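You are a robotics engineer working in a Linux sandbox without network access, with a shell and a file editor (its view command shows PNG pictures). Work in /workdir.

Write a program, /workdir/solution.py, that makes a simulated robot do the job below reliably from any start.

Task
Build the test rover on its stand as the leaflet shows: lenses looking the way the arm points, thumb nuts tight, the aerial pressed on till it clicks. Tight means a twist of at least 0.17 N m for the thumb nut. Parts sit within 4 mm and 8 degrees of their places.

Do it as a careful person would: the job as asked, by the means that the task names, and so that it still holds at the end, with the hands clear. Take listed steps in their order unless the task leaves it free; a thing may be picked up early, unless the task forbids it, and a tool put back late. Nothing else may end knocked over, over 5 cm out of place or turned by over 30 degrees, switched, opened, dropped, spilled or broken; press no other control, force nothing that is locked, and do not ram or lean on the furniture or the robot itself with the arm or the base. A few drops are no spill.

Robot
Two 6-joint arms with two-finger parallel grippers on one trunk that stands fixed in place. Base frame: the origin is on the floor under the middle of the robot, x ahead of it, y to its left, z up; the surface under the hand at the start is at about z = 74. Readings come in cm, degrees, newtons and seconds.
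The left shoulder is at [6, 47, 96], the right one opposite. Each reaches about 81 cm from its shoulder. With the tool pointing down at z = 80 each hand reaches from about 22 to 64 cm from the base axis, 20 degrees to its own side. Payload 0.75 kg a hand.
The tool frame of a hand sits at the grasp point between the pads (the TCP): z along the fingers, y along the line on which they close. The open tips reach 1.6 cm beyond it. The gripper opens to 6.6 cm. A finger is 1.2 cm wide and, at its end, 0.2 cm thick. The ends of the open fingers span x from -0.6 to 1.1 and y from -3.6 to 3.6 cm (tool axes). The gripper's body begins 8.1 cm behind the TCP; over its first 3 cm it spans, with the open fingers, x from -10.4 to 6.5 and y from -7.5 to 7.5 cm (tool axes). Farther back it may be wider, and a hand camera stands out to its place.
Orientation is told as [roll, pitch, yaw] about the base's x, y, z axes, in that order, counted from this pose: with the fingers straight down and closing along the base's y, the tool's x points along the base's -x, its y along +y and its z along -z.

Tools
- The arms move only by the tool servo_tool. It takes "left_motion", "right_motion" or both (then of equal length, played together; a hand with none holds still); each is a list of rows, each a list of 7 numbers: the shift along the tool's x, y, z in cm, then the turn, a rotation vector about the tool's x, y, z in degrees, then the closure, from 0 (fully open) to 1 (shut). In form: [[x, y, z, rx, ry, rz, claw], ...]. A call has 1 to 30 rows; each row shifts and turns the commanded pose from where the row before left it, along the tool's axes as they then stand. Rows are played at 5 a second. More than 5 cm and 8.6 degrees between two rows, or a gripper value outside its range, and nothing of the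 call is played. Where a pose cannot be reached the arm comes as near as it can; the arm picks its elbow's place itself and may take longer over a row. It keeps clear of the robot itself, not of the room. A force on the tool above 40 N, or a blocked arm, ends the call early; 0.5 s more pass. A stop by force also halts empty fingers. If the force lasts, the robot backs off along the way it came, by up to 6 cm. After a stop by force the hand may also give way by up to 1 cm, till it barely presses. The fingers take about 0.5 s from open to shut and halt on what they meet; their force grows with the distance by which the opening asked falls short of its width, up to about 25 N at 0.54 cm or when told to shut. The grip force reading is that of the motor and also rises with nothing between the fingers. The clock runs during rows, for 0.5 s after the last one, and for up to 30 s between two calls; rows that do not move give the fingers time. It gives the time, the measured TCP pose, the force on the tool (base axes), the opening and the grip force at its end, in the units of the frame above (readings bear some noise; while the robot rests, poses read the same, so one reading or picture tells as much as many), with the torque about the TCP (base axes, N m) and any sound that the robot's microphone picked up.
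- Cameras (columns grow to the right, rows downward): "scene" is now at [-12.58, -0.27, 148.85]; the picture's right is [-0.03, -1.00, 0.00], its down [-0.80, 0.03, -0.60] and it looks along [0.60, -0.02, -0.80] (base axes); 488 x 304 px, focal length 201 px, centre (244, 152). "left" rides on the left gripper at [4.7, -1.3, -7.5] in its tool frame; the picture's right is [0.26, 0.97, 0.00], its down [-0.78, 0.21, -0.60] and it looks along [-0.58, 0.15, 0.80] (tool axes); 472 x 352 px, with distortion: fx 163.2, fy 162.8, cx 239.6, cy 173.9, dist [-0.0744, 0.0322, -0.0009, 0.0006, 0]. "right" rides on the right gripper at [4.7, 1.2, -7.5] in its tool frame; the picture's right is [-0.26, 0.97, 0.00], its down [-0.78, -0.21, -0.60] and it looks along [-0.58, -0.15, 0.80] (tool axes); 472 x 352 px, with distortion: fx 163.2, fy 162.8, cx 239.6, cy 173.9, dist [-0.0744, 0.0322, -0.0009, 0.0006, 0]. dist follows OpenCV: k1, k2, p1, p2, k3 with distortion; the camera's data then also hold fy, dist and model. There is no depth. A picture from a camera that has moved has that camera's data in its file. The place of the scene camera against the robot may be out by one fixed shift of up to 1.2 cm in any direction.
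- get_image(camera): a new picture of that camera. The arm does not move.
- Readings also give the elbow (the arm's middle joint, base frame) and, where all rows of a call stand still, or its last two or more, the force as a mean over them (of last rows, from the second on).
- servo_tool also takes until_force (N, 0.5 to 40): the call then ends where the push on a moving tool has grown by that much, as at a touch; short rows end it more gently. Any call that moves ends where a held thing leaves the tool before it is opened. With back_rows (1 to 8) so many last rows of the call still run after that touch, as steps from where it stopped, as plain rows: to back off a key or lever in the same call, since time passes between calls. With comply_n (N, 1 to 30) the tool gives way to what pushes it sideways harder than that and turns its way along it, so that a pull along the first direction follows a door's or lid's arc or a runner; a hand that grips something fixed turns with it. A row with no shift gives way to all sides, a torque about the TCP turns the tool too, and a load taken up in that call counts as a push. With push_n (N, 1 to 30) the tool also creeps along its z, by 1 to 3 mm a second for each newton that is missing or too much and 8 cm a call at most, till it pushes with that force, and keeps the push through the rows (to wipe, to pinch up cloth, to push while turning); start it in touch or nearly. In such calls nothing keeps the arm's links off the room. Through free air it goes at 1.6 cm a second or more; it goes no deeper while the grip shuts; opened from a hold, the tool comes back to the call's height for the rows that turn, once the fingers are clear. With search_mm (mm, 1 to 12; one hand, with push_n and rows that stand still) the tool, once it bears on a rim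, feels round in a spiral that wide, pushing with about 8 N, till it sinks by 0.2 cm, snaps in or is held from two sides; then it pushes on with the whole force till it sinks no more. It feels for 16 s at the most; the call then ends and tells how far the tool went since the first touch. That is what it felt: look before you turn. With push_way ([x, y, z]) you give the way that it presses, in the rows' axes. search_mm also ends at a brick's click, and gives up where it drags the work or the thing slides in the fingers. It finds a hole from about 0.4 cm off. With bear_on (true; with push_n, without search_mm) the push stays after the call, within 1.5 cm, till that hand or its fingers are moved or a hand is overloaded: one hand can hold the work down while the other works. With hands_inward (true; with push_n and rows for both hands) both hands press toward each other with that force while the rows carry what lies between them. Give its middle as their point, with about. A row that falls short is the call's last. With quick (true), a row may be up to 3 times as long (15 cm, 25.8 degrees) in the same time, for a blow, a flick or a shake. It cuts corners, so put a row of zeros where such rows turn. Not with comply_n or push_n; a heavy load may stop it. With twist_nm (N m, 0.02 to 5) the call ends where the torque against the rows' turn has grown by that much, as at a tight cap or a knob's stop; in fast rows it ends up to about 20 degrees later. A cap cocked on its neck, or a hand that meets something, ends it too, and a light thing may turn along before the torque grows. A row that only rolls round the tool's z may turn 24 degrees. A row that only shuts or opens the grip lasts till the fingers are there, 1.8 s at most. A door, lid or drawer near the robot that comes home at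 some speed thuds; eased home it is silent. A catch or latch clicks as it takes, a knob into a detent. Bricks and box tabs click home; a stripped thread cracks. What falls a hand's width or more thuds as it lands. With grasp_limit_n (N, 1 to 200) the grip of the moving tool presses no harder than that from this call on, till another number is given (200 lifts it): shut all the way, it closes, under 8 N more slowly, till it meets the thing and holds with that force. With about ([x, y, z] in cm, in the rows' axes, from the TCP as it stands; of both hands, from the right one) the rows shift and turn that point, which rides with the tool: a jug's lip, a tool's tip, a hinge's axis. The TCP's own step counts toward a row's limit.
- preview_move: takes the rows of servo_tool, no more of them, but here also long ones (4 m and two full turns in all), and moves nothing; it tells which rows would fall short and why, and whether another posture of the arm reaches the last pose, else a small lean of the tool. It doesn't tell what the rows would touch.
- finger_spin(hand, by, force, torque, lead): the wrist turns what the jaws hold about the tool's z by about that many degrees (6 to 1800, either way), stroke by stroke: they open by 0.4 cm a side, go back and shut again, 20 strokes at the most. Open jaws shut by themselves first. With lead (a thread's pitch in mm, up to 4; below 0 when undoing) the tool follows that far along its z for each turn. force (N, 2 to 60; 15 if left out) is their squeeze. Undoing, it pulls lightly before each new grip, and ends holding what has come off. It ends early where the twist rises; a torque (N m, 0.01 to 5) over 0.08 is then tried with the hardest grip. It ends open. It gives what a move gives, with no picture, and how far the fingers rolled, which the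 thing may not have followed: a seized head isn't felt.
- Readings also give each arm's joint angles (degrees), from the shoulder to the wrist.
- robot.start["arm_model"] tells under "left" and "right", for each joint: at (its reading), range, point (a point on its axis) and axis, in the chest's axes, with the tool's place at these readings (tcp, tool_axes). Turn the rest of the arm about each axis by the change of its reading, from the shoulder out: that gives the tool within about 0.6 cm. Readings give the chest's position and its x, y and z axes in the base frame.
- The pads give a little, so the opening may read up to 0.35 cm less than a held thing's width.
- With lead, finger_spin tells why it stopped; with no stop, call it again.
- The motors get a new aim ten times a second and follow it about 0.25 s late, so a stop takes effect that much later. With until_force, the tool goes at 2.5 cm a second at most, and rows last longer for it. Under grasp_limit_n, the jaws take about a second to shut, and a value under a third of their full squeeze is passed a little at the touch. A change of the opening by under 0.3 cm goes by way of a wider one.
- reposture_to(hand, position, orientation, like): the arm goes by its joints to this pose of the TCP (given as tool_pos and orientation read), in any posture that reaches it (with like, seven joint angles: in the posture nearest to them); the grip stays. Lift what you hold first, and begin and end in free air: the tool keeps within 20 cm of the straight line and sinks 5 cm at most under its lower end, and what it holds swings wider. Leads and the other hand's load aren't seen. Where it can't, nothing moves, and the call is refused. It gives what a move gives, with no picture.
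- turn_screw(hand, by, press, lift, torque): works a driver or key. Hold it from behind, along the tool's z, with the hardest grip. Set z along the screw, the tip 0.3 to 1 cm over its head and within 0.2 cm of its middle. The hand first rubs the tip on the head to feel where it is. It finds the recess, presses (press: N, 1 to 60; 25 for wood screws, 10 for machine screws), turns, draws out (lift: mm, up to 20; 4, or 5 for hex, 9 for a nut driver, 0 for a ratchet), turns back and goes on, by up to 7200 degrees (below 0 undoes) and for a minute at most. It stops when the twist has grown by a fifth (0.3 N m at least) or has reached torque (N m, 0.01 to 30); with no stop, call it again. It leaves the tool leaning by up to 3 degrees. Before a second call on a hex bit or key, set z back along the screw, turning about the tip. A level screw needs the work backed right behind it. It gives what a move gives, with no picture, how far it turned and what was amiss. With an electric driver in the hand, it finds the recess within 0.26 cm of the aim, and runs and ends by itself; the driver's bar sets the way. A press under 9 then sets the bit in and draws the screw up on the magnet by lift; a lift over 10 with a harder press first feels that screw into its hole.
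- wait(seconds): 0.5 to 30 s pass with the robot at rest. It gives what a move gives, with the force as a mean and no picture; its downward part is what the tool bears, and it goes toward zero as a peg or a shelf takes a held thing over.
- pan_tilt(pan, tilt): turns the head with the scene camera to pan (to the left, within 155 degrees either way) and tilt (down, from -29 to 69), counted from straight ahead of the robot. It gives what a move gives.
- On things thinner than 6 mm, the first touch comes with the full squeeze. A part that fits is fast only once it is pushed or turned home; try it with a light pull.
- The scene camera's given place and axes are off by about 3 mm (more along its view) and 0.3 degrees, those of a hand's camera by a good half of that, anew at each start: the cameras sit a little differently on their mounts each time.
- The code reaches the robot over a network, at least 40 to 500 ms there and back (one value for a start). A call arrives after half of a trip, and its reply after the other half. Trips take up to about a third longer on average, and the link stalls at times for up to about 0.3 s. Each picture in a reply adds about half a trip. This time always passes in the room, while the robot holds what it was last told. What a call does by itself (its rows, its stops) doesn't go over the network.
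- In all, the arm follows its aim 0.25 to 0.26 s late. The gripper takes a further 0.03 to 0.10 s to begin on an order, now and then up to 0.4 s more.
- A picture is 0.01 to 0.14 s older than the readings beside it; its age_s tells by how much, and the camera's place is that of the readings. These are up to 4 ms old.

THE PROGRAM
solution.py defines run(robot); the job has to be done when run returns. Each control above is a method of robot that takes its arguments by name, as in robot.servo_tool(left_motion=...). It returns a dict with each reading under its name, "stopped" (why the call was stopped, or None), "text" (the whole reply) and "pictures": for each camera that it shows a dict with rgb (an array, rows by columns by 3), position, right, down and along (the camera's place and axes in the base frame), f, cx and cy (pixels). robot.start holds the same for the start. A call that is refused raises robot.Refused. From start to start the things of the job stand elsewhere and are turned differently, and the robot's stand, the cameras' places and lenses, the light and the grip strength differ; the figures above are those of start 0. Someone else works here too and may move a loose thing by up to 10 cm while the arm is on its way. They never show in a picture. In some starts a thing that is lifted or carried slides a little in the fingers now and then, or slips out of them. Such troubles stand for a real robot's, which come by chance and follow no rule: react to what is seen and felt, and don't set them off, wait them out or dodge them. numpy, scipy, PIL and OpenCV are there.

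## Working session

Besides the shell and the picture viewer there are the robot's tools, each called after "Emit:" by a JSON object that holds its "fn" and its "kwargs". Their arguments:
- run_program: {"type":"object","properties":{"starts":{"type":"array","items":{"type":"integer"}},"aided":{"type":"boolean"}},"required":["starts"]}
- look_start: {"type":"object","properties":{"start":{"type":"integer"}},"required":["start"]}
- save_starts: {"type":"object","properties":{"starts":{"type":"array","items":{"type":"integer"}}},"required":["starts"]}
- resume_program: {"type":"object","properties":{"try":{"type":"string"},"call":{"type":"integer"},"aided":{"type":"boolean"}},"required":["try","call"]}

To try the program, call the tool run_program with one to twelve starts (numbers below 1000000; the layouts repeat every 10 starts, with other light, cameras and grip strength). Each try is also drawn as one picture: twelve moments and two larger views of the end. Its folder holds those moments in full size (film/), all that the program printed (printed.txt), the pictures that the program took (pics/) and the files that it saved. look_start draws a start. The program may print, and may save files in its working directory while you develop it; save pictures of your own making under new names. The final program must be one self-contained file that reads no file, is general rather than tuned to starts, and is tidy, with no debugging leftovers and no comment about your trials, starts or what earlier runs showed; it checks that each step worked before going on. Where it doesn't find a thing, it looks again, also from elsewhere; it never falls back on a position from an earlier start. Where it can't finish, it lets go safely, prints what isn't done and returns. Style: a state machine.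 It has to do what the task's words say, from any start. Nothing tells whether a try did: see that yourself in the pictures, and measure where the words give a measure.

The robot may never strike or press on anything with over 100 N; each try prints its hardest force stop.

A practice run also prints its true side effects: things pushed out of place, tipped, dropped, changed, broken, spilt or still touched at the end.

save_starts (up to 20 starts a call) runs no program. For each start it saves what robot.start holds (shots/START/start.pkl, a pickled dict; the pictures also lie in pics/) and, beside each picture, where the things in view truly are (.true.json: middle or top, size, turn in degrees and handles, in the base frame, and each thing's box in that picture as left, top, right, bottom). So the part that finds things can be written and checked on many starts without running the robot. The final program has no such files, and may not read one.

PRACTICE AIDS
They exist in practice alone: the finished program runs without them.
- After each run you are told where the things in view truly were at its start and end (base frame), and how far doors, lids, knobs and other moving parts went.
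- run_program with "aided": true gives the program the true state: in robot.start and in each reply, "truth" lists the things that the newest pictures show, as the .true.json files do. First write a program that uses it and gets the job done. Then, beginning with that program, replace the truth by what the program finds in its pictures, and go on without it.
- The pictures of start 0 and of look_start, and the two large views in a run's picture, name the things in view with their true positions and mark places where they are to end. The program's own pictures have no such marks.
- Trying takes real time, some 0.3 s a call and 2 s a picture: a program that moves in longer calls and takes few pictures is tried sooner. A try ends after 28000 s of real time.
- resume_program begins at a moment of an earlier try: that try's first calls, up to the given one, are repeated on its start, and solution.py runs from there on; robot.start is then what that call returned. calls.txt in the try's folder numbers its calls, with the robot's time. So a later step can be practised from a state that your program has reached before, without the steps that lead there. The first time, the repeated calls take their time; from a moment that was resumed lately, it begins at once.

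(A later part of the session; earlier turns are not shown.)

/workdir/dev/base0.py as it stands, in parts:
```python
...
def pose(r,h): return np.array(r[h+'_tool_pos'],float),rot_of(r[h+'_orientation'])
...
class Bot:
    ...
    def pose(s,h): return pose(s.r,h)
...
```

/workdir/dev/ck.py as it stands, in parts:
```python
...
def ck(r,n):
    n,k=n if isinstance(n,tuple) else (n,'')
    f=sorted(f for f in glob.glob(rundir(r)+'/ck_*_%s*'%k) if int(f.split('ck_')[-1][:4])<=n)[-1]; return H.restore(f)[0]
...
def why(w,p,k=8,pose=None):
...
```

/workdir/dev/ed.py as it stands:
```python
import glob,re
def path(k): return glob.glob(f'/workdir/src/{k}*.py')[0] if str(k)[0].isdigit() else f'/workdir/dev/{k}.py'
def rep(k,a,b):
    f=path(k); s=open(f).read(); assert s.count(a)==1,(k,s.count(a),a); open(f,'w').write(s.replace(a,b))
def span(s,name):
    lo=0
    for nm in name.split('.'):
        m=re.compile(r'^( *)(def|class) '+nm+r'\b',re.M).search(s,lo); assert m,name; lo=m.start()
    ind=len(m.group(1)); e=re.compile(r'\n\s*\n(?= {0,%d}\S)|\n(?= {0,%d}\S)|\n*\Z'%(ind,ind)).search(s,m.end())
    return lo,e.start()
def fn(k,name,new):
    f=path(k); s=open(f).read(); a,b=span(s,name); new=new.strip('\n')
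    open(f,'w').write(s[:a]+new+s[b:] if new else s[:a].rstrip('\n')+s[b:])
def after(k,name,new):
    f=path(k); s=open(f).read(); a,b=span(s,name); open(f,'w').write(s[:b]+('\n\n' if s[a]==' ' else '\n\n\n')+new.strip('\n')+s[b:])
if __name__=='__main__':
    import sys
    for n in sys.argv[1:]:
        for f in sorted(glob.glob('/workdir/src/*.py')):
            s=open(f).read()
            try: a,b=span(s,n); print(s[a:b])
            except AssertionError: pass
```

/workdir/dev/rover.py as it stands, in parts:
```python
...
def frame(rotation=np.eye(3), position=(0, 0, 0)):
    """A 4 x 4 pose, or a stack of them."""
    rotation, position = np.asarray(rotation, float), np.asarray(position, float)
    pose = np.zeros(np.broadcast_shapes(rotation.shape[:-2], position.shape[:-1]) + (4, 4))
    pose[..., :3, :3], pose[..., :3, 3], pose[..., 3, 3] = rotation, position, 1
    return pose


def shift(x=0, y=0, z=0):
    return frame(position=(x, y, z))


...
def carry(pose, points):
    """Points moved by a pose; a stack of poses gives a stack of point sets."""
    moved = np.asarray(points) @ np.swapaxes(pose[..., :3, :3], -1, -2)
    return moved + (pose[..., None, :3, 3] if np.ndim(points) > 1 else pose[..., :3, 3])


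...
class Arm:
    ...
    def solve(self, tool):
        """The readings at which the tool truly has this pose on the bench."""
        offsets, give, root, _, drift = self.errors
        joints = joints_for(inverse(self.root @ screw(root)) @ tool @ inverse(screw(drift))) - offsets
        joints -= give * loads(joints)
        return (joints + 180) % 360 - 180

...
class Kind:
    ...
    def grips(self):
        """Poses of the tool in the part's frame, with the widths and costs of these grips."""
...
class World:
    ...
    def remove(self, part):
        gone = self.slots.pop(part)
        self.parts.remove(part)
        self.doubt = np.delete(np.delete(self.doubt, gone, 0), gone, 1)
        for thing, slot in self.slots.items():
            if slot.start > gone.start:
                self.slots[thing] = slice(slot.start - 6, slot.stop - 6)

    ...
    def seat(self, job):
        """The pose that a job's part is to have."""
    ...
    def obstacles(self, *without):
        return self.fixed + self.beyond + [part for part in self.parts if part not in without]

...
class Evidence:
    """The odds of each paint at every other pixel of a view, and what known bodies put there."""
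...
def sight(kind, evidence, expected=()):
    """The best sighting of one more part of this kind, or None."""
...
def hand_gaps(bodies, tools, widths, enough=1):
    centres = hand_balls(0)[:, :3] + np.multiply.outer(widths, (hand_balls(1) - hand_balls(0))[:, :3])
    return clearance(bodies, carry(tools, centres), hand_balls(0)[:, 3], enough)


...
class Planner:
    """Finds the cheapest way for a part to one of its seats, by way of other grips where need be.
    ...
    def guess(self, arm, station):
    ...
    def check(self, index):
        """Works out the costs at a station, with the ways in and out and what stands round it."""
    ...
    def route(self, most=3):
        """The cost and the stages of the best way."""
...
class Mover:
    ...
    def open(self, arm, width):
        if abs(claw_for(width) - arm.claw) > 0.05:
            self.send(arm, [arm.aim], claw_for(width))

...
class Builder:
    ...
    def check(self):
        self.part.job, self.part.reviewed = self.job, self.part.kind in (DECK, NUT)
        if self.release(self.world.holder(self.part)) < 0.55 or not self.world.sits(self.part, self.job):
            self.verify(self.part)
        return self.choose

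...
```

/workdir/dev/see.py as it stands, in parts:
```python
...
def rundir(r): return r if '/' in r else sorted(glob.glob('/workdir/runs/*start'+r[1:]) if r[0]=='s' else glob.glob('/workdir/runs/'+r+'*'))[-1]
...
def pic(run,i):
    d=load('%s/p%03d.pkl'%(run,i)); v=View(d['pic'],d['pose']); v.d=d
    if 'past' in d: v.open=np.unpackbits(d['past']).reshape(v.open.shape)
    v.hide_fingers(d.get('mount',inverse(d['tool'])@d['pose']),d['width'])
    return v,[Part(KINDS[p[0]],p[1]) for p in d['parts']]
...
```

```bash
cd /workdir; sed -n 55,165p src/50_arm.py; cat dev/replay.py; grep -n "look" runs/039_start132/printed.txt | head -5 | cut -c1-300
```

```text
    return np.where(room.min(-1) > 0, 4 * cost, np.inf)


def finger_balls():
    balls = []
    for z in (1.5, 1.1, 0.6, 0, -0.7, -1.5, -2.5, -3.7, -5.2, -7):
        radius, half = min(0.12 + 0.155 * (1.65 - z), 1.3), min(0.6 + 0.31 * (1.65 - z), 2.85)
        balls += [(0.25 + side * (half - radius), 1.15 * radius, z, 1.15 * radius) for side in (-1, 0, 1)]
    return np.array(balls)


FINGER_BALLS = finger_balls()
HAND_BALLS = np.array(
    [(x, 2.2 * y, -9, 1.2) for x in (-2.1, 1.2) for y in (-3, -2, -1, 1, 2, 3)]
    + [(-0.45, 2.7 * y, -10.6, 2.6) for y in (-2, -1, 1, 2)]
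    + [(5.2, y, -9.2, 1.5) for y in (-1.3, 1.3)] + [(-8.3, y, -11.8, 3.1) for y in (-1, 1)]
    + [(-4.6, 0, -12.5, 3), (0, 0, -13.5, 4), (0, 0, -17, 3.8), (0, 0, -20, 3.8)])
FOREARM_BALLS = np.array([(0, 0, z, 3.8) for z in (0, 5, 10, 15, 20, 25)])


def hand_balls(width):
    """Balls (x, y, z, radius) that cover the hand at this opening, in the tool's frame."""
    finger = FINGER_BALLS + (0, width / 2, 0, 0)
    return np.vstack([finger, finger * (1, -1, 1, 1), HAND_BALLS])


def camera_pose(picture):
    axes = np.transpose([picture["right"], picture["down"], picture["along"]])
    return frame(Rotation.from_matrix(axes).as_matrix(), picture["position"])


class Arm:
    """One arm: its readings, and the errors by which its true pose differs from them.

    The rows of `errors` are the joints' offsets, their give under load, and twists of the arm's
    root, of the camera on its mount and of the tool. The last holds only near the present posture.
    """

    DRIFT = spread(0.35, 0.1)
    DOUBT = block_diag(np.diag([1, 1, 1, 9, 4, 7]), np.diag([1e-6, 0.01, 0.03, 0.5, 0.5, 1e-6]),
                       spread(0.5, 1.1), spread(0.2, 0.17), DRIFT)

    def __init__(self, side, start, base):
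        self.side, self.shoulder = side, shift(6, 47 if side == "left" else -47, 96)
        self.mirror = (-1, 1, 1, -1, 1, -1) if side == "left" else 1
        self.root, self.errors = base @ self.shoulder, np.zeros((5, 6))
        self.read(start)
        self.mount = inverse(self.shoulder @ links(self.joints)[2]) @ camera_pose(start["pictures"][side])
        self.aim, self.claw, self.heading = self.joints, 0.0, np.zeros(6)
        self.seen_at, self.strays = self.joints, np.inf
        self.part = self.grip = None

    def read(self, reply):
        angles = Rotation.from_euler("xyz", reply[self.side + "_orientation"], degrees=True)
        tool = frame(angles.as_matrix() * (-1, 1, -1), reply[self.side + "_tool_pos"])
        self.joints = joints_for(inverse(self.shoulder) @ tool)
        self.width = reply[self.side + "_gripper_width"]

    def read_picture(self, picture):
        self.joints = joints_for(inverse(self.shoulder) @ camera_pose(picture) @ inverse(self.mount))

    def frames(self, joints, errors=None):
        """The true frames of forearm, tool and camera on the bench."""
        offsets, give, root, mount, drift = np.moveaxis(self.errors if errors is None else errors, -2, 0)
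        _, fore, tool = links(joints + offsets + give * loads(joints))
        root = self.root @ screw(root)
        tool = root @ tool @ screw(drift)
        return root @ fore, tool, tool @ self.mount @ screw(mount)

    @property
    def tool(self):
        return self.frames(self.joints)[1]

    @property
    def parked(self):
        return abs(self.joints - PARKED)[:3].max() < 8

    def solve(self, tool):
        """The readings at which the tool truly has this pose on the bench."""
        offsets, give, root, _, drift = self.errors
        joints = joints_for(inverse(self.root @ screw(root)) @ tool @ inverse(screw(drift))) - offsets
        joints -= give * loads(joints)
        return (joints + 180) % 360 - 180

    def aim_for(self, joints, change):
        """The aim that brings joints, which move by this change, to these angles."""
        return joints + SAG * loads(joints) + FRICTION * np.tanh(change / (0.3 * FRICTION))

    def sway(self, link, pivot):
        """How the tool (1) or the camera (2) twists about a pivot with each of the errors."""
        nudged = self.errors + 1e-5 * np.eye(30).reshape(30, 5, 6)
        motions = self.frames(self.joints, nudged)[link] @ inverse(self.frames(self.joints)[link])
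        return np.c_[motions[:, (2, 0, 1), (1, 2, 0)], carry(motions, pivot) - pivot].T / 1e-5

    def slack(self, swing=3, share=1.0):
        """The doubt of a held part's pose, in the tool's axes: it may slide, and swing about the pads."""
        gearing = np.eye(6)
        gearing[3:, :3] = skew((0.3, 0, 0.7) - carry(inverse(self.grip), self.part.shape.middle))
        return gearing @ (share * spread((2, 0, 3), (0.14, 0.07, 0.14)) + spread((0, swing, 0), 0)) @ gearing.T

    def balls(self, joints, laden=False):
        """Centres and radii of balls that cover hand and forearm and, if laden, what the hand holds."""
        fore, tool, _ = self.frames(joints)
        hand = hand_balls(self.width)
        if laden and self.part:
            hand = np.vstack([hand, np.pad(carry(inverse(self.grip), self.part.shape.hull), ((0, 0), (0, 1)))])
        return (np.concatenate([carry(tool, hand[:, :3]), carry(fore, FOREARM_BALLS[:, :3])], -2),
                np.r_[hand[:, 3], FOREARM_BALLS[:, 3]])
# replays the survey's pictures through the filter
from ck import *
def replay(r,n=16,verbose=False):
    run=rundir(r); old=H.restore(sorted(glob.glob(run+'/ck_*'))[0])[0].world; arms=old.arms; final={a.side:a.errors.copy() for a in arms}
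    for a in arms: a.errors=np.zeros((5,6)); a.part=None
    w=World(arms,arms[0].root@inverse(arms[0].shoulder)); out=[]
    for i in range(1,n+1):
        d=load(run+'/p%03d.pkl'%i); a=arms[d['side']=='right']; a.width=d['width']
        if d['parts']: break
        v=w.view_from(a,d['pic']); c=H.OBSERVE(w,a,v); e=final[a.side].copy(); e[4]=0; ref=a.frames(a.joints,e)[2]; P=carry(ref,np.array([0,-9,27.]))
        out.append('%s/%d'%('--' if c is None else '%d'%(100*c.backing()[0]),10*norm(carry(v.pose,np.array([0,-9,27.]))-P)))
    print(r[-3:],' '.join(out),flush=True)
if __name__=='__main__':
    for r in sys.argv[1:]:
        for d in sorted(glob.glob('/workdir/runs/'+r+'*')): replay(d)
2:[1 0s 3s]     look 1 left 0.55 cam 3.5 2.66
3:[2 0s 5s]     look 2 right 0.65 cam 2.7 1.39
6:[7 9s 9s]     look 3 left 0.51 cam 0.2 0.31
8:[9 12s 12s]     look 4 left 0.48 cam 0.8 0.32
10:[11 15s 14s]     look 5 left 0.40 cam 0.0 0.00
```

```bash
cd /workdir/dev; ./l2 039s138 30 270 | grep -v "^[0-9]* look" | cut -c1-220; ./l2 039s138 732 770 | cut -c1-220;  ./l2 039s138 1369 1390 | cut -c1-220
```

```text
34 admit chassis [-13.9 31.3 3.1] .93 up 1.00
34 admit deck [4.5 -34.1 1.3] .96 up 1.00
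34 admit solar wing [-8.7 -24.5 1.7] .82 up 1.00
34 admit solar wing [-8.8 -39. 1.7] .87 up 1.00
34 admit wheel leg [.8 24. 5.4] .81 up 1.00
34 admit wheel leg [.8 32. 5.3] .93 up 1.00
34 admit wheel leg [7.2 24. 5.3] .76 up 1.00
34 admit wheel leg [7.2 32. 5.3] .88 up 1.00
34 admit wheel leg [-3.5 46.7 4.9] .91 up 1.00
34 admit wheel leg [-10.5 10.6 4.7] .81 up 1.00
34 admit battery [-11.5 -7.9 1.5] .91 up 1.00
34 admit computer [-21.4 -19.9 1.4] .91 up 1.00
34 admit coring arm [-24.9 -28.8 -.1] .95 up -.00
34 admit dish [-10.5 1.9 2.4] .95 up 1.00
34 admit mast [-17. 16. 5.8] .86 up 1.00
34 admit red aerial [-17. -8. 4.] .98 up 1.00
34 admit camera head [-19.4 5.4 1.7] .93 up 1.00
34 admit thumb nut [3.7 50. -.1] .98 up 1.00
34 admit thumb nut [7.8 12.1 .9] .96 up 1.00
34 INSPECT wheel leg aside None
39 admit wheel leg [-3.5 46.7 4.7] .91 up 1.00
39 PICK wheel leg aside None
44 approach l err [-.4 .1 .2 .02 -.05 .02]
48 approach l err [.1 -.2 -.3 .04 -.02 .05]
59 admit wheel leg [-7. 10.4 4.1] .75 up .71
59 SET_DOWN wheel leg aside None
65 approach l err [0. -.1 -.1 -.07 .06 -.02]
72 sink l to 0,0 : (359) -14,12,309 -13,10,252 -15,-6,192 -16,-8,168 -15,-9,145 -16,-9,115 lag .07/0.30 [-.3 .1 0.]
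77 sink l to 0,0 : (119) -14,-7,74 -16,-8,33 -15,-9,-3 -6,-10,-10 lag .46/0.45 [-.3 -.2 -.1]
82 INSPECT battery aside (-.44, -.48)
87 admit battery [-11.4 -7.9 1.5] .89 up 1.00
87 PICK battery aside (-.44, -.48)
92 approach r err [0. .1 -0. .07 -.06 .1]
96 approach r err [.3 0. -.1 -.02 .07 .03]
99 SET_DOWN battery aside (-.44, -.48)
103 approach r err [.1 0. .1 -.06 -.03 -.05]
109 sink r to 0,0 : (152) -9,-16,110 0,-3,64 -5,-4,23 6,-4,6 15,-4,2 lag .30/0.30 [-.2 -.5 -.1]
113 INSPECT dish aside (-.44, -.48)
117 admit dish [-10.4 1.9 2.4] .93 up 1.00
117 PICK dish aside (-.44, -.48)
123 approach l err [-.1 .2 -.5 -.13 -.01 -.14]
124 TROUBLE the part is not where it was in ['pick', 'take']
125 INSPECT wheel leg aside (-.44, -.48)
131 admit wheel leg [-7. 10.4 4.2] .89 up .69
131 PICK wheel leg aside (-.44, -.48)
136 approach l err [-.1 -.4 -.1 -.05 -.05 .04]
140 approach l err [.2 .4 .3 .02 .25 -.04]
143 SET_DOWN wheel leg aside (-.44, -.48)
148 approach l err [.2 .2 .1 -.05 .09 -.05]
155 sink l to 0,0 : (351) 4,-5,326 -2,-3,281 -11,-1,224 12,-4,212 18,-4,199 22,0,194 lag .54/0.47 [.3 -.6 -.6]
163 sink l to -5,0 : (300) -10,-10,240 -11,10,207 -3,12,171 -6,10,144 -6,9,125 lag .09/0.47 [-0. -.1 -.1]
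169 sink l to -5,0 : (113) -5,5,80 -4,7,34 -6,5,-1 4,8,-6 6,9,-9 lag .97/0.61 [.1 -1. -0.]
181 admit dish [-14. 1.7 1.1] .90 up .43
181 INSPECT dish aside (-.44, -.48)
187 admit dish [-14. 1.6 1.1] .88 up .41
187 PICK dish aside (-.44, -.48)
192 approach l err [-.2 -.2 .1 -.03 .03 .04]
196 approach l err [.1 0. .2 .07 .02 .09]
199 SET_DOWN dish aside (-.44, -.48)
204 approach l err [.3 .2 0. -.04 .07 -.1]
210 sink l to 0,0 : (141) 4,14,101 -2,6,49 -11,3,15 1,0,-1 18,-20,0 lag .35/0.30 [-.5 -.6 0.]
219 admit dish [-7.5 17. -1.7] .90 up 1.00
219 INSPECT dish aside (-.44, -.48)
223 admit dish [-7.4 17. -2.2] .90 up 1.00
223 route inf (0.4s) []
223 TROUBLE no way to bring it there in ['plan']
223 INSPECT dish aside (-.44, -.48)
227 admit dish [-7.4 16.9 -2.2] .90 up 1.00
227 route inf (0.4s) []
227 TROUBLE no way to bring it there in ['plan']
227 INSPECT chassis (-.44, -.48)
231 admit chassis [-14. 31.4 3.1] .90 up 1.00
231 route 2.7 (0.1s) [('left', .3, 'SEAT', 'tilt 15')]
231 PICK chassis (-.44, -.48)
236 approach l err [0. .1 .1 -.01 .07 -.06]
240 approach l err [-.2 -.2 -.4 .08 -.14 -.02]
243 route .3 (0.0s) [('left', .27, 'SEAT', 'tilt 15')]
243 FIT chassis (-.44, -.48)
247 approach l err [.1 -.1 -0. .03 .02 -.13]
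254 sink l to 0,0 : (272) 14,19,207 -4,8,128 -19,13,64 -12,9,49 lag .13/0.42 [.2 .2 -.2]
259 sink l to 0,0 : (50) -15,18,23 -14,8,-4 -12,6,-6 lag .69/0.57 [0. .2 -.1]
261 CHECK chassis (-.44, -.48)
266 SEATED? chassis [-.1 -.2 -.1 -.14 .1 .06]
266 route 18.5 (0.4s) [('left', 2.15, 'REST', 'tilt 45'), ('right', 2.15, 'SEAT', 'tilt 45')]
266 PICK wheel leg (7.8, 5.53)
732 look 210 right .90 c.1 .07 .99/81 m[.2 -.8 .2 -.05 -.08 .03] 
732 SEATED? battery [-.4 .4 .1 -.06 -.05 .06]
732 INSPECT coring arm (10.53, 0)
735 look 211 right .91 c.0 .09
737 look 212 right .84 c.2 .12
739 look 213 right .82 c.1 .06
739 admit coring arm [-24.9 -28.8 -.1] .91 up -.00
739 route inf (0.9s) []
739 TROUBLE no way to bring it there in ['plan']
739 INSPECT coring arm (10.53, 0)
741 look 214 right .86 c.1 .07
743 look 215 right .86 c.1 .09
745 look 216 right .86 c.2 .12
745 admit coring arm [-24.9 -28.8 -.1] .91 up .00
745 route inf (1.0s) []
745 TROUBLE no way to bring it there in ['plan']
745 INSPECT coring arm (10.53, 0)
747 look 217 right .89 c.1 .03
749 look 218 right .83 c.3 .15
751 look 219 right .87 c.1 .05
751 admit coring arm [-24.9 -28.8 -.1] .91 up .00
751 route inf (1.2s) []
751 TROUBLE no way to bring it there in ['plan']
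754 look 220 left .80 c.1 .07
756 look 221 left .87 c.2 .08
758 look 222 left .89 c.1 .03
758 admit mast [-16.9 16.1 5.8] .78 up 1.00
758 INSPECT coring arm (10.53, 0)
762 look 223 right .88 c.1 .14
764 look 224 right .85 c.2 .10
766 look 225 right .86 c.2 .12
766 admit coring arm [-24.9 -28.8 -.1] .94 up -.00
766 route inf (1.0s) []
766 TROUBLE no way to bring it there in ['plan']
766 REVIEW None (10.53, 0)
769 look 226 left .91 c.1 .12
1369 look 320 left .95 c.1 .05 .85/48 m[-1.2 -1.7 .2 -.09 .12 -.01] 
1369 SEATED? mast [-.2 -.7 .5 .04 -.05 -.06]
1369 INSPECT dish (-4.5, 3.02)
1372 look 321 left .87 c.1 .03
1374 look 322 left .90 c.1 .04
1374 admit dish [-7.4 16.9 -1.8] .96 up 1.00
1374 route inf (0.3s) []
1374 TROUBLE no way to bring it there in ['plan']
1374 INSPECT dish (-4.5, 3.02)
1376 look 323 left .90 c.2 .03
1378 look 324 left .87 c.1 .08
1378 admit dish [-7.3 17. -2.1] .88 up 1.00
1378 route inf (0.3s) []
1378 TROUBLE no way to bring it there in ['plan']
1378 INSPECT dish (-4.5, 3.02)
1380 look 325 left .87 c.2 .11
1382 look 326 left .91 c.1 .05
1382 admit dish [-7.3 17. -1.8] .88 up 1.00
1382 route inf (0.2s) []
1382 TROUBLE no way to bring it there in ['plan']
1382 INSPECT dish (-4.5, 3.02)
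1384 look 327 left .88 c.2 .04
1386 look 328 left .91 c.2 .09
1386 admit dish [-7.3 17. -2.2] .95 up 1.00
1386 route inf (0.3s) []
1386 TROUBLE no way to bring it there in ['plan']
1386 INSPECT camera head (0, 0)
1388 look 329 left .86 c.2 .11
1390 look 330 left .93 c.1 .03
1390 admit camera head [-19.5 5.3 1.7] .94 up 1.00
1390 route 8.0 (3.0s) [('left', 5.4, 'REST', 'tilt 23'), ('left', 5.4, 'SEAT', 'tilt 53')]
1390 PICK camera head (0, 0)
```

```bash
cd /workdir/dev; ./l2 039s138 113 228 | cut -c1-200
```

```text
113 look 38 right .89 c.2 .05 .92/122 m[.3 -.5 -.3 -.11 .08 -0.] 
113 INSPECT dish aside (-.44, -.48)
115 look 39 right .87 c.2 .16
117 look 40 right .87 c.1 .08
117 admit dish [-10.4 1.9 2.4] .93 up 1.00
117 PICK dish aside (-.44, -.48)
121 look 41 left .86 c.3 .12 .96/118 m[.2 1.4 -.1 -.06 .03 -.06] 
123 approach l err [-.1 .2 -.5 -.13 -.01 -.14]
124 look 42 left .63 c.1 .07 .08/131 m[-.7 -.3 .3 .03 -.01 -.01] 
124 TROUBLE the part is not where it was in ['pick', 'take']
125 INSPECT wheel leg aside (-.44, -.48)
127 look 43 left .80 c.1 .10
129 look 44 left .81 c.2 .09
131 look 45 left .81 c.2 .10
131 admit wheel leg [-7. 10.4 4.2] .89 up .69
131 PICK wheel leg aside (-.44, -.48)
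134 look 46 left .75 c.3 .11 .91/155 m[-.1 0. -.6 -0. .05 -.01] 
136 approach l err [-.1 -.4 -.1 -.05 -.05 .04]
137 look 47 left .74 c.1 .04 .87/185 m[-.1 .1 -.2 -0. .03 .03] 
140 approach l err [.2 .4 .3 .02 .25 -.04]
143 look 48 left .78 c.0 .05 .85/172 m[1. -1.7 3.8 -.07 -.07 .04] 
143 SET_DOWN wheel leg aside (-.44, -.48)
145 look 49 left .94 c.2 .12 .91/121 m[-.4 .6 -.4 -.09 -.08 -.1] 
148 approach l err [.2 .2 .1 -.05 .09 -.05]
149 look 50 left .88 c.4 .06 .86/125 m[.1 .4 .1 -.01 -.06 .02] 
155 sink l to 0,0 : (351) 4,-5,326 -2,-3,281 -11,-1,224 12,-4,212 18,-4,199 22,0,194 lag .54/0.47 [.3 -.6 -.6]
156 look 51 left .83 c.2 .02 .83/117 m[.9 -0. 1.1 -.02 .06 .02] 
163 sink l to -5,0 : (300) -10,-10,240 -11,10,207 -3,12,171 -6,10,144 -6,9,125 lag .09/0.47 [-0. -.1 -.1]
164 look 52 left .83 c.1 .04 .87/85 m[-.2 -.2 .2 .03 -.02 -.04] 
169 sink l to -5,0 : (113) -5,5,80 -4,7,34 -6,5,-1 4,8,-6 6,9,-9 lag .97/0.61 [.1 -1. -0.]
170 look 53 left .79 c.1 .04 .85/74 m[-.1 .1 .3 -.01 .01 .04] 
174 look 54 left .82 c.1 .08 .89/91 m[.2 -.4 -.7 -.07 .07 -.02] 
177 look 55 left .83 c.2 .08
179 look 56 left .86 c.2 .04
181 look 57 left .79 c.3 .18
181 admit dish [-14. 1.7 1.1] .90 up .43
181 INSPECT dish aside (-.44, -.48)
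183 look 58 left .82 c.2 .03
185 look 59 left .85 c.0 .05
187 look 60 left .89 c.3 .09
187 admit dish [-14. 1.6 1.1] .88 up .41
187 PICK dish aside (-.44, -.48)
190 look 61 left .89 c.4 .09 .86/67 m[-.2 1.4 .7 -.06 .08 -.01] 
192 approach l err [-.2 -.2 .1 -.03 .03 .04]
193 look 62 left .92 c.2 .03 .89/80 m[0. .1 -.3 .04 .01 .11] 
196 approach l err [.1 0. .2 .07 .02 .09]
199 look 63 left .91 c.2 .05 .91/69 m[.5 -.4 .1 -.02 .02 .07] 
199 SET_DOWN dish aside (-.44, -.48)
201 look 64 left .84 c.0 .04 .77/71 m[.2 .4 0. .04 -.02 -0.] 
204 approach l err [.3 .2 0. -.04 .07 -.1]
205 look 65 left .81 c.1 .02 .76/70 m[-0. .4 .2 .01 .01 -.01] 
210 sink l to 0,0 : (141) 4,14,101 -2,6,49 -11,3,15 1,0,-1 18,-20,0 lag .35/0.30 [-.5 -.6 0.]
214 look 66 left .72 c.2 .05 .06/74 m[-.1 -.5 -.1 -.08 .11 -.06] 
217 look 67 left .86 c.1 .08
219 look 68 left .85 c.1 .03
219 admit dish [-7.5 17. -1.7] .90 up 1.00
219 INSPECT dish aside (-.44, -.48)
221 look 69 left .87 c.0 .03
223 look 70 left .85 c.1 .04
223 admit dish [-7.4 17. -2.2] .90 up 1.00
223 route inf (0.4s) []
223 TROUBLE no way to bring it there in ['plan']
223 INSPECT dish aside (-.44, -.48)
225 look 71 left .86 c.1 .05
227 look 72 left .88 c.1 .06
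227 admit dish [-7.4 16.9 -2.2] .90 up 1.00
227 route inf (0.4s) []
227 TROUBLE no way to bring it there in ['plan']
227 INSPECT chassis (-.44, -.48)
```

```bash
cd /workdir/dev; ./py see.py 039_start138 40 41 42 57 c=7 at=-11,2,2 N=320 n=4; cp ../tmp/a.png ../tmp/b.png;  ./py see.py 039_start138 65 66 67 68 69 70 321 322 c=7 at=-7.4,17,1 N=320 n=4; python3 -c "
from PIL import Image
a=Image.open('/workdir/tmp/b.png');b=Image.open('/workdir/tmp/a.png')
c=Image.new('RGB',(max(a.width,b.width),a.height+b.height));c.paste(a,(0,0));c.paste(b,(0,a.height));c.save('/workdir/tmp/a.png')"
```

```text
(no output)
```

View /workdir/tmp/a.png

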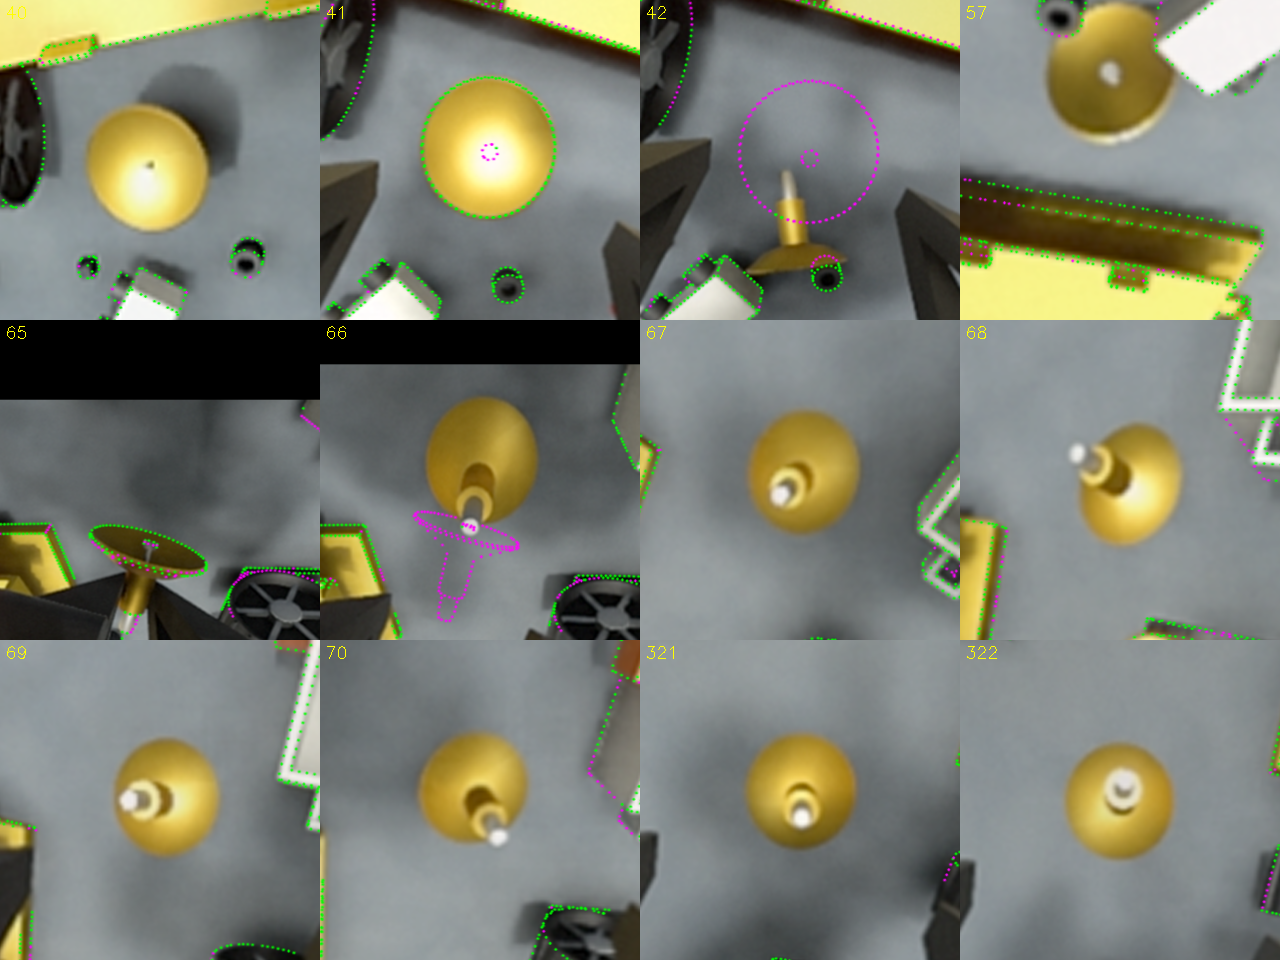

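```bash
cd /workdir/dev; cat ck.py; ls ../runs/039_start138/ck_* | sed -n 1,80p | tr '\n' ' ' | sed 's#../runs/039_start138/##g'; sed -n 1,56p ../src/50_arm.py
```

```text
from see import *
import harness as H
def ck(r,n):
    n,k=n if isinstance(n,tuple) else (n,'')
    f=sorted(f for f in glob.glob(rundir(r)+'/ck_*_%s*'%k) if int(f.split('ck_')[-1][:4])<=n)[-1]; return H.restore(f)[0]
def near(b,arm,q=None,width=None,k=3):
    c,r=arm.balls(arm.joints if q is None else q,width or arm.width); T=arm.frames(arm.joints if q is None else q)[1]; out=[]
    for o in b.world.obstacles():
        g=clearance([o],c[:,None],r[:,None],9); i=g.argmin(); out.append((round(float(g[i]),2),o.name,carry(inverse(T),c[i]).round(1).tolist(),carry(inverse(o.pose),c[i]).round(1).tolist()))
    return sorted(out)[:k]
def why(w,p,k=8,pose=None):
    P=Planner(w,p); out=[]; pose=p.pose if pose is None else pose
    for side,arm in enumerate(w.arms):
        c=P.guess(arm,Station(HERE,pose,0))
        for g in np.flatnonzero(np.isfinite(c)):
            T=pose@P.grips[g]@frame(position=np.outer((0,-2,-4,-6),EZ)); gaps=[(round(float(hand_gaps([o],T,min(P.widths[g]+PLAY,6.6)).min()),2),o.name[:8]) for o in P.bodies]
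            out.append((min(gaps),arm.side[0],'w',float(P.widths[g]),'tilt %.0f'%np.degrees(np.arccos(-T[0,2,2])),'roll %.2f'%T[0,2,1],P.grips[g][:3,3].round(1).tolist(),'%.1f+%.1f'%(c[g],P.grip_costs[g])))
    for o in sorted(out,reverse=True)[:k]: print('  ',*o)
ck_0034_inspect.pkl ck_0039_pick.pkl ck_0039_plan.pkl ck_0059_plan.pkl ck_0059_set_down.pkl ck_0082_choose.pkl ck_0082_inspect.pkl ck_0087_pick.pkl ck_0087_plan.pkl ck_0099_plan.pkl ck_0099_set_down.pkl ck_0113_choose.pkl ck_0113_inspect.pkl ck_0117_pick.pkl ck_0117_plan.pkl ck_0124_recover.pkl ck_0125_choose.pkl ck_0125_inspect.pkl ck_0131_pick.pkl ck_0131_plan.pkl ck_0143_plan.pkl ck_0143_set_down.pkl ck_0174_choose.pkl ck_0181_inspect.pkl ck_0187_pick.pkl ck_0187_plan.pkl ck_0199_plan.pkl ck_0199_set_down.pkl ck_0214_choose.pkl ck_0219_inspect.pkl ck_0223_choose.pkl ck_0223_inspect.pkl ck_0223_plan.pkl ck_0223_recover.pkl ck_0227_choose.pkl ck_0227_inspect.pkl ck_0227_plan.pkl ck_0227_recover.pkl ck_0231_pick.pkl ck_0231_plan.pkl ck_0243_fit.pkl ck_0243_plan.pkl ck_0261_check.pkl ck_0266_choose.pkl ck_0266_pick.pkl ck_0266_plan.pkl ck_0282_plan.pkl ck_0282_set_down.pkl ck_0310_pick.pkl ck_0310_plan.pkl ck_0329_fit.pkl ck_0329_plan.pkl ck_0361_check.pkl ck_0366_choose.pkl ck_0366_inspect.pkl ck_0371_pick.pkl ck_0371_plan.pkl ck_0388_fit.pkl ck_0388_plan.pkl ck_0411_check.pkl ck_0416_choose.pkl ck_0416_pick.pkl ck_0416_plan.pkl ck_0431_fit.pkl ck_0431_plan.pkl ck_0452_check.pkl ck_0457_choose.pkl ck_0457_pick.pkl ck_0457_plan.pkl ck_0472_fit.pkl ck_0472_plan.pkl ck_0517_check.pkl ck_0522_choose.pkl ck_0522_pick.pkl ck_0522_plan.pkl ck_0537_fit.pkl ck_0537_plan.pkl ck_0559_check.pkl ck_0564_choose.pkl ck_0564_inspect.pkl 

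# ---------------------------------------------------------------- the arms

UPPER_ARM, FOREARM, HAND, ELBOW_SET = 30.59, 30.0, 19.98, 11.25
LOWEST = np.array([-100, -95, 24, -165, 10, -168])
HIGHEST = np.array([100, 69, 150, 165, 121, 168])
JOINT_ENDS = np.array([LOWEST - 5, (174, 69.9, 177, 174, 125.5, 174)])
PARKED = np.array([0, -25, 100, 0, 100, 0.])
WIDE_OPEN = 6.6
# A joint stays this far behind its aim for friction, and by so much for each N m of weight.
FRICTION = np.array([0.2, 0.65, 0.5, 0.16, 0.25, 0.25])
SAG = np.array([0, -0.17, -0.15, -0.8, -0.65, 0])
# A joint pulls with so many N m for each degree that it is off its aim.
STIFFNESS = np.array([1.2, 3, 3, 0.85, 1, 0.25])


def links(joints):
    """The frames of upper arm, forearm and tool, counted from the shoulder."""
    waist, shoulder, elbow, roll, wrist, spin = np.moveaxis(joints, -1, 0)
    upper = turn(EZ, waist) @ turn(EY, shoulder + ELBOW_SET)
    fore = upper @ shift(z=UPPER_ARM) @ turn(EY, elbow - ELBOW_SET) @ turn(EZ, roll)
    return upper, fore, fore @ shift(z=FOREARM) @ turn(EY, wrist) @ turn(EZ, spin) @ shift(z=HAND)


def joints_for(tool):
    """The joint angles that bring the tool to a pose, or stretch the arm toward it."""
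    x, y, z = np.moveaxis(tool[..., :3, 3] - HAND * tool[..., :3, 2], -1, 0)
    span = np.sqrt(x * x + y * y + z * z)
    waist, slant = np.arctan2(y, x), np.arccos(z / span)
    upper, fore = (np.arccos(np.clip((a * a + span * span - b * b) / (2 * a * span), -1, 1))
                   for a, b in ((UPPER_ARM, FOREARM), (FOREARM, UPPER_ARM)))
    upper, fore = slant - upper - np.radians(ELBOW_SET), slant + fore
    x, y, z = np.moveaxis(tool[..., :3, :3], (-2, -1), (0, 1))
    x, y = np.cos(waist) * x + np.sin(waist) * y, np.cos(waist) * y - np.sin(waist) * x
    x, z = np.cos(fore) * x - np.sin(fore) * z, np.sin(fore) * x + np.cos(fore) * z
    return np.degrees(np.stack([waist, upper, fore - upper, np.arctan2(y[2], x[2]),
                                np.arccos(np.clip(z[2], -1, 1)), np.arctan2(z[1], -z[0])], -1))


def loads(joints):
    """The torques of the arm's own weight on its joints, in N m."""
    waist, shoulder, elbow, roll, wrist, _ = np.radians(np.moveaxis(joints, -1, 0))
    out, up = np.sin(shoulder + elbow), np.cos(shoulder + elbow)
    on_elbow = 3.4 * out + 0.8 * (out * np.cos(wrist) + up * np.sin(wrist) * np.cos(roll))
    return np.stack([0 * waist, on_elbow + 5.7 * np.sin(shoulder + np.radians(ELBOW_SET)), on_elbow,
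                     -0.8 * out * np.sin(wrist) * np.sin(roll),
                     0.8 * (up * np.sin(wrist) + out * np.cos(wrist) * np.cos(roll)), 0 * waist], -1)


def strain(joints):
    """A cost that grows toward the ends of the joints' ranges, and is endless beyond them."""
    room = np.minimum(joints - LOWEST, HIGHEST - joints)
    cost = (np.maximum(1 - room / (10, 8, 24, 60, 15, 25), 0) ** 2).sum(-1)
    return np.where(room.min(-1) > 0, 4 * cost, np.inf)
```

```bash
cd /workdir/dev; cat > t4.py <<'E'
from ck import *
b=ck('039_start138',(739,'plan')); w=b.world; p=b.part
print(p.name,p.pose.round(2)); why(w,p,12)
P=Planner(w,p, shift(z=0)@w.seat(b.job)@p.kind.twins); P.check(0)
c=P.costs[0]+P.grip_costs; print(np.isfinite(c).sum(1), c.min(1))
for s,g in zip(*np.nonzero(np.isfinite(c))): print(s,g,P.widths[g],P.grips[g][:3,3].round(1),P.grips[g][:3,2].round(2),c[s,g], w.arms[s].solve(p.pose@P.grips[g]).round())
P.check(1); print(np.isfinite(P.costs[1]).sum(1))
print(P.route()[0])
E
./py t4.py 2>&1 | cut -c1-200 | head -60; ./py see.py 039_start138 211 212 213 c=9 at=-24.9,-28.8,0 N=400 n=3
```

```text
coring arm [[ -0.    -0.02   1.   -24.85]
 [  0.     1.     0.02 -25.6 ]
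 [ -1.     0.    -0.    -0.09]
 [  0.     0.     0.     1.  ]]
   (0.0, 'table_mo') r w 0.93 tilt 0 roll 0.00 [-1.2, -3.8, 1.3] 1.6+5.5
   (-0.0, 'table_mo') r w 0.93 tilt 0 roll -0.00 [-1.2, -4.4, 1.3] 1.7+5.5
   (-0.32, 'table_mo') r w 2.85 tilt 15 roll -0.00 [-1.2, -2.1, 0.8] 1.5+5.5
   (-0.33, 'table_mo') r w 2.85 tilt 15 roll 0.00 [-1.1, -1.5, 0.8] 0.3+5.5
   (-0.33, 'table_mo') r w 2.85 tilt 15 roll 0.00 [-1.2, -2.1, 0.8] 3.7+2.5
   (-0.33, 'table_mo') r w 2.85 tilt 15 roll -0.00 [-1.1, -2.7, 0.8] 3.0+2.5
   (-0.33, 'table_mo') r w 2.85 tilt 0 roll 0.00 [-1.2, -1.8, 0.8] 1.3+2.5
   (-0.33, 'table_mo') r w 2.85 tilt 0 roll -0.00 [-1.2, -2.4, 0.8] 1.4+2.5
   (-0.4, 'table_mo') r w 2.85 tilt 30 roll 0.00 [-1.2, -2.4, 0.8] 5.4+2.5
   (-0.45, 'table_mo') r w 2.85 tilt 30 roll -0.00 [-0.9, -3.0, 0.8] 3.4+2.5
   (-0.47, 'table_mo') r w 2.85 tilt 45 roll -0.00 [-0.6, -3.2, 0.8] 4.0+2.5
   (-0.47, 'table_mo') r w 2.85 tilt 15 roll 0.00 [-0.6, -1.6, 0.8] 0.3+4.5
[0 0] [inf inf]
[  0 221]
[739 0s 2s]   route inf (1.0s) []
inf
```

View /workdir/tmp/a.png

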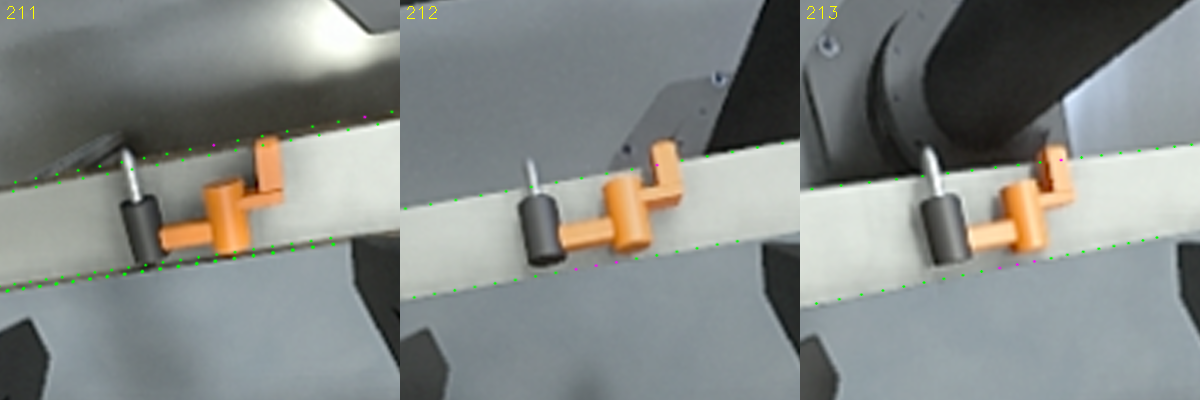

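```bash
cd /workdir/dev; ./py ed.py arm_model; ./py ed.py keep_out; ./py ed.py table_model; ./py ed.py dish_model; cat > t4.py <<'E'
from ck import *
b=ck('039_start138',(739,'plan')); w=b.world; p=b.part
P=Planner(w,p); a=w.arms[1]
c=P.guess(a,Station(HERE,p.pose,0))
T=p.pose@P.grips
for g in np.flatnonzero((T[:,2,2]<-0.8)&(P.widths<1.9)&(P.widths!=0.93)):
    TT=T[g]@frame(position=np.outer((0,-2,-4,-6),EZ)); gaps=[(round(float(hand_gaps([o],TT,min(P.widths[g]+PLAY,6.6)).min()),2),o.name[:8]) for o in P.bodies]
    print(P.widths[g],P.grips[g][:3,3].round(1),T[g][:3,2].round(2),c[g].round(1),a.solve(T[g]).round(),min(gaps))
E
./py t4.py 2>&1 | cut -c1-200 | head -60
```

```text
def arm_model():
    return (box(ORANGE, 0.48, 0.48, (-1.91, 0)) + box(ORANGE, 0.7, (-2, 0.43), (0, 0.53))
            + at(0, -2.11, rod(ORANGE, 0.89, (-0.59, 2.24))) + box(ORANGE, 0.45, (-6, -2), (0.82, 1.75))
            + at(0, -6.01, rod(BLACK, 0.87, (-0.52, 2.11)) + rod(METAL, 0.18, (-2.5, 0))))
def keep_out(base):
    """The room that the basket, the leaflet and the robot's own platform take."""
    return (box(UNKNOWN, (13.4, 45), (8, 60), (-1, 6.5)) + box(UNKNOWN, (17.5, 45), (8, 60), (-1, 10.5))
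            + put(shift(18, 0, -1) @ turn(EY, 26), box(UNKNOWN, (0, 20), (-60, 5), (0, 32)))
            + put(base, box(UNKNOWN, (-10, 18), 60, (70, 85.3))))
def table_model():
    return (box(TABLE, (-26.5, 60), 60, (-4, -1)) + box(BROWN, *MAT_SPAN.T, (-1, -0.1))
            + box(MAT, *MAT_SPAN.T, (-0.1, 0)))
def dish_model():
    return (rod(METAL, 0.34, (0, 0.4), 0.43) + rod(METAL, 0.43, (0.4, 2)) + rod(GOLD, 0.67, (1.46, 3.9))
            + rod(GOLD, 0.84, (3.58, 4.51), 2.48) + rod(GOLD, 2.48, (4.51, 4.61), 2.44) + rod(METAL, 0.28, (4.5, 4.72)))
0.96 [-0.8  0.  -1.5] [ 0.5   0.01 -0.87] 6.4 [ 67.  19. 149. -95.  28. 155.] (-4.37, 'beyond')
0.96 [-0.5  0.  -2.1] [ 0.5   0.01 -0.87] 4.0 [ 68.  20. 149. -96.  28. -22.] (-7.01, 'beyond')
0.96 [-1.2  0.  -1.8] [ 0.5   0.01 -0.87] 6.2 [ 67.  18. 149. -93.  28. 153.] (-4.62, 'beyond')
0.96 [-1.2  0.  -1.5] [ 0.26  0.01 -0.97] 4.4 [ 56.  15. 144. -48.  18.  98.] (-2.6, 'beyond')
0.96 [-1.2  0.  -1.7] [-0.  0. -1.] 1.6 [  48.   16.  138.   -2.   26. -134.] (-0.54, 'beyond')
0.96 [-1.1  0.  -2.1] [ 0.26  0.01 -0.97] 3.8 [ 57.  15. 145. -50.  17. -79.] (-3.21, 'beyond')
0.96 [-0.9  0.  -2.3] [ 0.5   0.01 -0.87] 4.1 [ 69.  19. 150. -94.  28. -24.] (-6.58, 'beyond')
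```

```bash
cd /workdir/dev; ./py ed.py Shape.beds; cat > t4.py <<'E'
from ck import *
b=ck('039_start138',(223,'plan')); w=b.world; p=b.part; w.remove(p)
run=rundir('039_start138')
beds,ch=DISH.shape.beds; print(np.c_[beds[:,2,2:],ch].round(2)[np.argsort(-ch)[:6]])
ev=[Evidence(pic(run,i)[0],w.obstacles()) for i in (67,68)]
ex=rover.examine
def e(kind,pose,doubt,evi):
    s=ex(kind,pose,doubt,evi); print('  ',carry(s.pose,kind.shape.middle).round(1),s.pose[2,2].round(2),int(s.score),s.sure,np.round(rover.DEV[-1],2)); return s
rover.examine=e
s=sight(DISH,ev,[]); print(s.pose.round(2))
E
./py t4.py 2>&1 | cut -c1-200 | head -80
```

```text
    def beds(self):
        """Poses in which the shape lies on a face of its convex hull, the likeliest first, and their chances."""
        hull = ConvexHull(self.edges)
        a, b, c = self.edges[hull.simplices].swapaxes(0, 1)
        _, first, face = np.unique(np.round(hull.equations[:, :3] * 20) + 0, True, True, axis=0)
        areas = np.bincount(face, norm(np.cross(b - a, c - a), axis=1))
        order = np.argsort(-areas)
        return (np.array([shift(z=-plane[3]) @ upright(-plane[:3]) for plane in hull.equations[first[order]]]),
                areas[order] / areas.sum())
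[[-1.    4.73  0.05]
 [-1.    4.73  0.05]
 [-1.    4.73  0.05]
 [-1.    4.73  0.05]
 [-1.    4.73  0.02]
 [-1.    4.73  0.02]]
   [-8.  17.8  1.9] 0.97 802 False [ 0.48 -0.78  2.24 82.  ]
   [ 0.9 32.8  2.3] 1.0 8 False [ 0.31 -2.11  0.96 15.  ]
   [ 2.2 34.8  2.5] 1.0 47 False [ 0.35 -2.65  0.61 21.  ]
   [ 4.7 25.8  2.5] 1.0 0 False [ 0.   -0.57 -0.01  0.  ]
   [-7.4 16.9  2.1] -1.0 1869 True [ 0.95 -0.21  3.25 96.  ]
   [-7.4 16.9  2.3] -1.0 1928 True [ 0.92 -0.23  3.23 97.  ]
   [-7.9 15.7  0.2] 0.34 970 True [ 0.61 -0.37  3.05 92.  ]
   [-6.6 16.2  1. ] 0.5 1072 False [  0.37  -0.65   2.54 127.  ]
   [-8.6 18.1  2.4] -0.74 1291 False [  0.5   -0.58   2.69 107.  ]
   [-7.3 16.9  2.2] -1.0 1836 True [ 0.93 -0.21  3.26 69.  ]
   [-7.4 16.9  2.3] -1.0 1930 True [ 0.93 -0.23  3.23 95.  ]
   [-7.7 16.   0.7] 0.34 1007 False [  0.52  -0.5    2.82 119.  ]
   [-6.6 16.   0.3] 0.43 956 False [  0.43  -0.43   2.89 100.  ]
   [-6.2 17.3  1.2] 0.54 967 False [  0.35  -0.56   2.69 131.  ]
   [-8.3 18.   1.7] 0.96 613 False [  0.38  -1.29   1.2  150.  ]
   [-7.5 17.  -1.7] 1.0 1986 True [  0.87  -0.16   3.31 143.  ]
   [-7.5 17.  -1.7] 1.0 1962 True [  0.84  -0.18   3.29 144.  ]
   [-7.4 16.9  2.2] -1.0 1860 True [ 0.93 -0.2   3.26 70.  ]
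   [-7.3 16.9  2.3] -1.0 1931 True [  0.9   -0.24   3.23 102.  ]
[[-0.97  0.25  0.05 -7.62]
 [-0.25 -0.97 -0.01 17.02]
 [ 0.05 -0.02  1.   -4.1 ]
 [ 0.    0.    0.    1.  ]]
```

```bash
cd /workdir/dev; for r in 039_start131 039_start134 039_start138 038_start120 038_start123 038_start127 038_start129; do grep " look " ../runs/$r/printed.txt | head -16 | awk '{printf "%s%s ", substr($6,1,1),$7}'; echo; done; time ./py replay.py 039; time ./py replay.py 039_start132 039_start132 039_start132
```

```text
l0.84 r0.80 l0.85 l0.81 l0.72 l0.58 l0.63 l0.79 l0.81 l0.84 r0.85 r0.65 r0.85 r0.87 r0.66 r0.85 
l0.84 r0.77 r0.77 l0.78 l0.77 l0.66 l0.74 l0.78 r0.80 r0.83 r0.80 r0.81 r0.90 r0.89 r0.70 r0.74 
l0.69 r0.90 l0.80 l0.83 l0.82 l0.58 l0.60 l0.74 l0.68 l0.82 r0.88 r0.80 r0.91 r0.81 r0.59 r0.82 
l0.69 r0.84 l0.76 l0.86 l0.82 l0.54 l0.58 l0.81 r0.84 r0.79 r0.87 r0.80 r0.86 r0.82 r0.70 r0.81 
l0.54 r0.85 l0.77 l0.71 l0.75 l0.58 l0.59 l0.78 l0.85 l0.81 r0.91 r0.77 r0.86 r0.84 r0.69 r0.80 
l0.60 r0.75 l0.71 l0.70 l0.64 l0.66 l0.59 l0.80 r0.81 r0.80 r0.87 r0.77 r0.91 r0.83 r0.64 r0.81 
l0.65 r0.70 l0.63 l0.63 l0.51 lnone lnone l0.63 l0.67 l0.67 r0.72 r0.64 r0.80 r0.60 r0.52 r0.69 
131 84/1 80/11 85/0 81/0 71/0 57/2 62/0 79/0 81/0 84/0 85/9 65/9 83/15 78/13 71/14 82/0
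132 49/8 63/10 49/7 44/7 --/5 43/2 43/3 41/7 61/5 40/6 56/11 42/12 44/10 59/10 --/9 55/5
134 84/1 78/0 76/1 78/0 76/0 64/1 73/1 78/1 80/0 83/1 79/0 80/0 89/0 89/1 70/1 73/0
138 66/2 89/0 79/0 83/0 81/0 58/0 59/0 75/1 68/0 81/1 88/0 79/0 90/0 81/1 58/1 81/1
132 50/8 65/16 50/8 44/7 --/5 --/2 44/3 41/7 62/6 --/7 55/18 --/15 44/13 63/9 --/12 --/15
132 49/9 64/11 50/7 45/7 --/5 --/2 43/3 40/7 59/5 40/6 59/12 44/12 43/11 58/9 --/10 55/2
132 52/7 66/11 49/7 44/6 --/5 --/2 44/3 40/7 60/4 42/6 59/12 46/11 44/8 52/10 --/11 55/10
real	0m13.422s
user	0m12.951s
sys	0m0.356s

real	0m21.279s
user	0m20.758s
sys	0m0.478s
```

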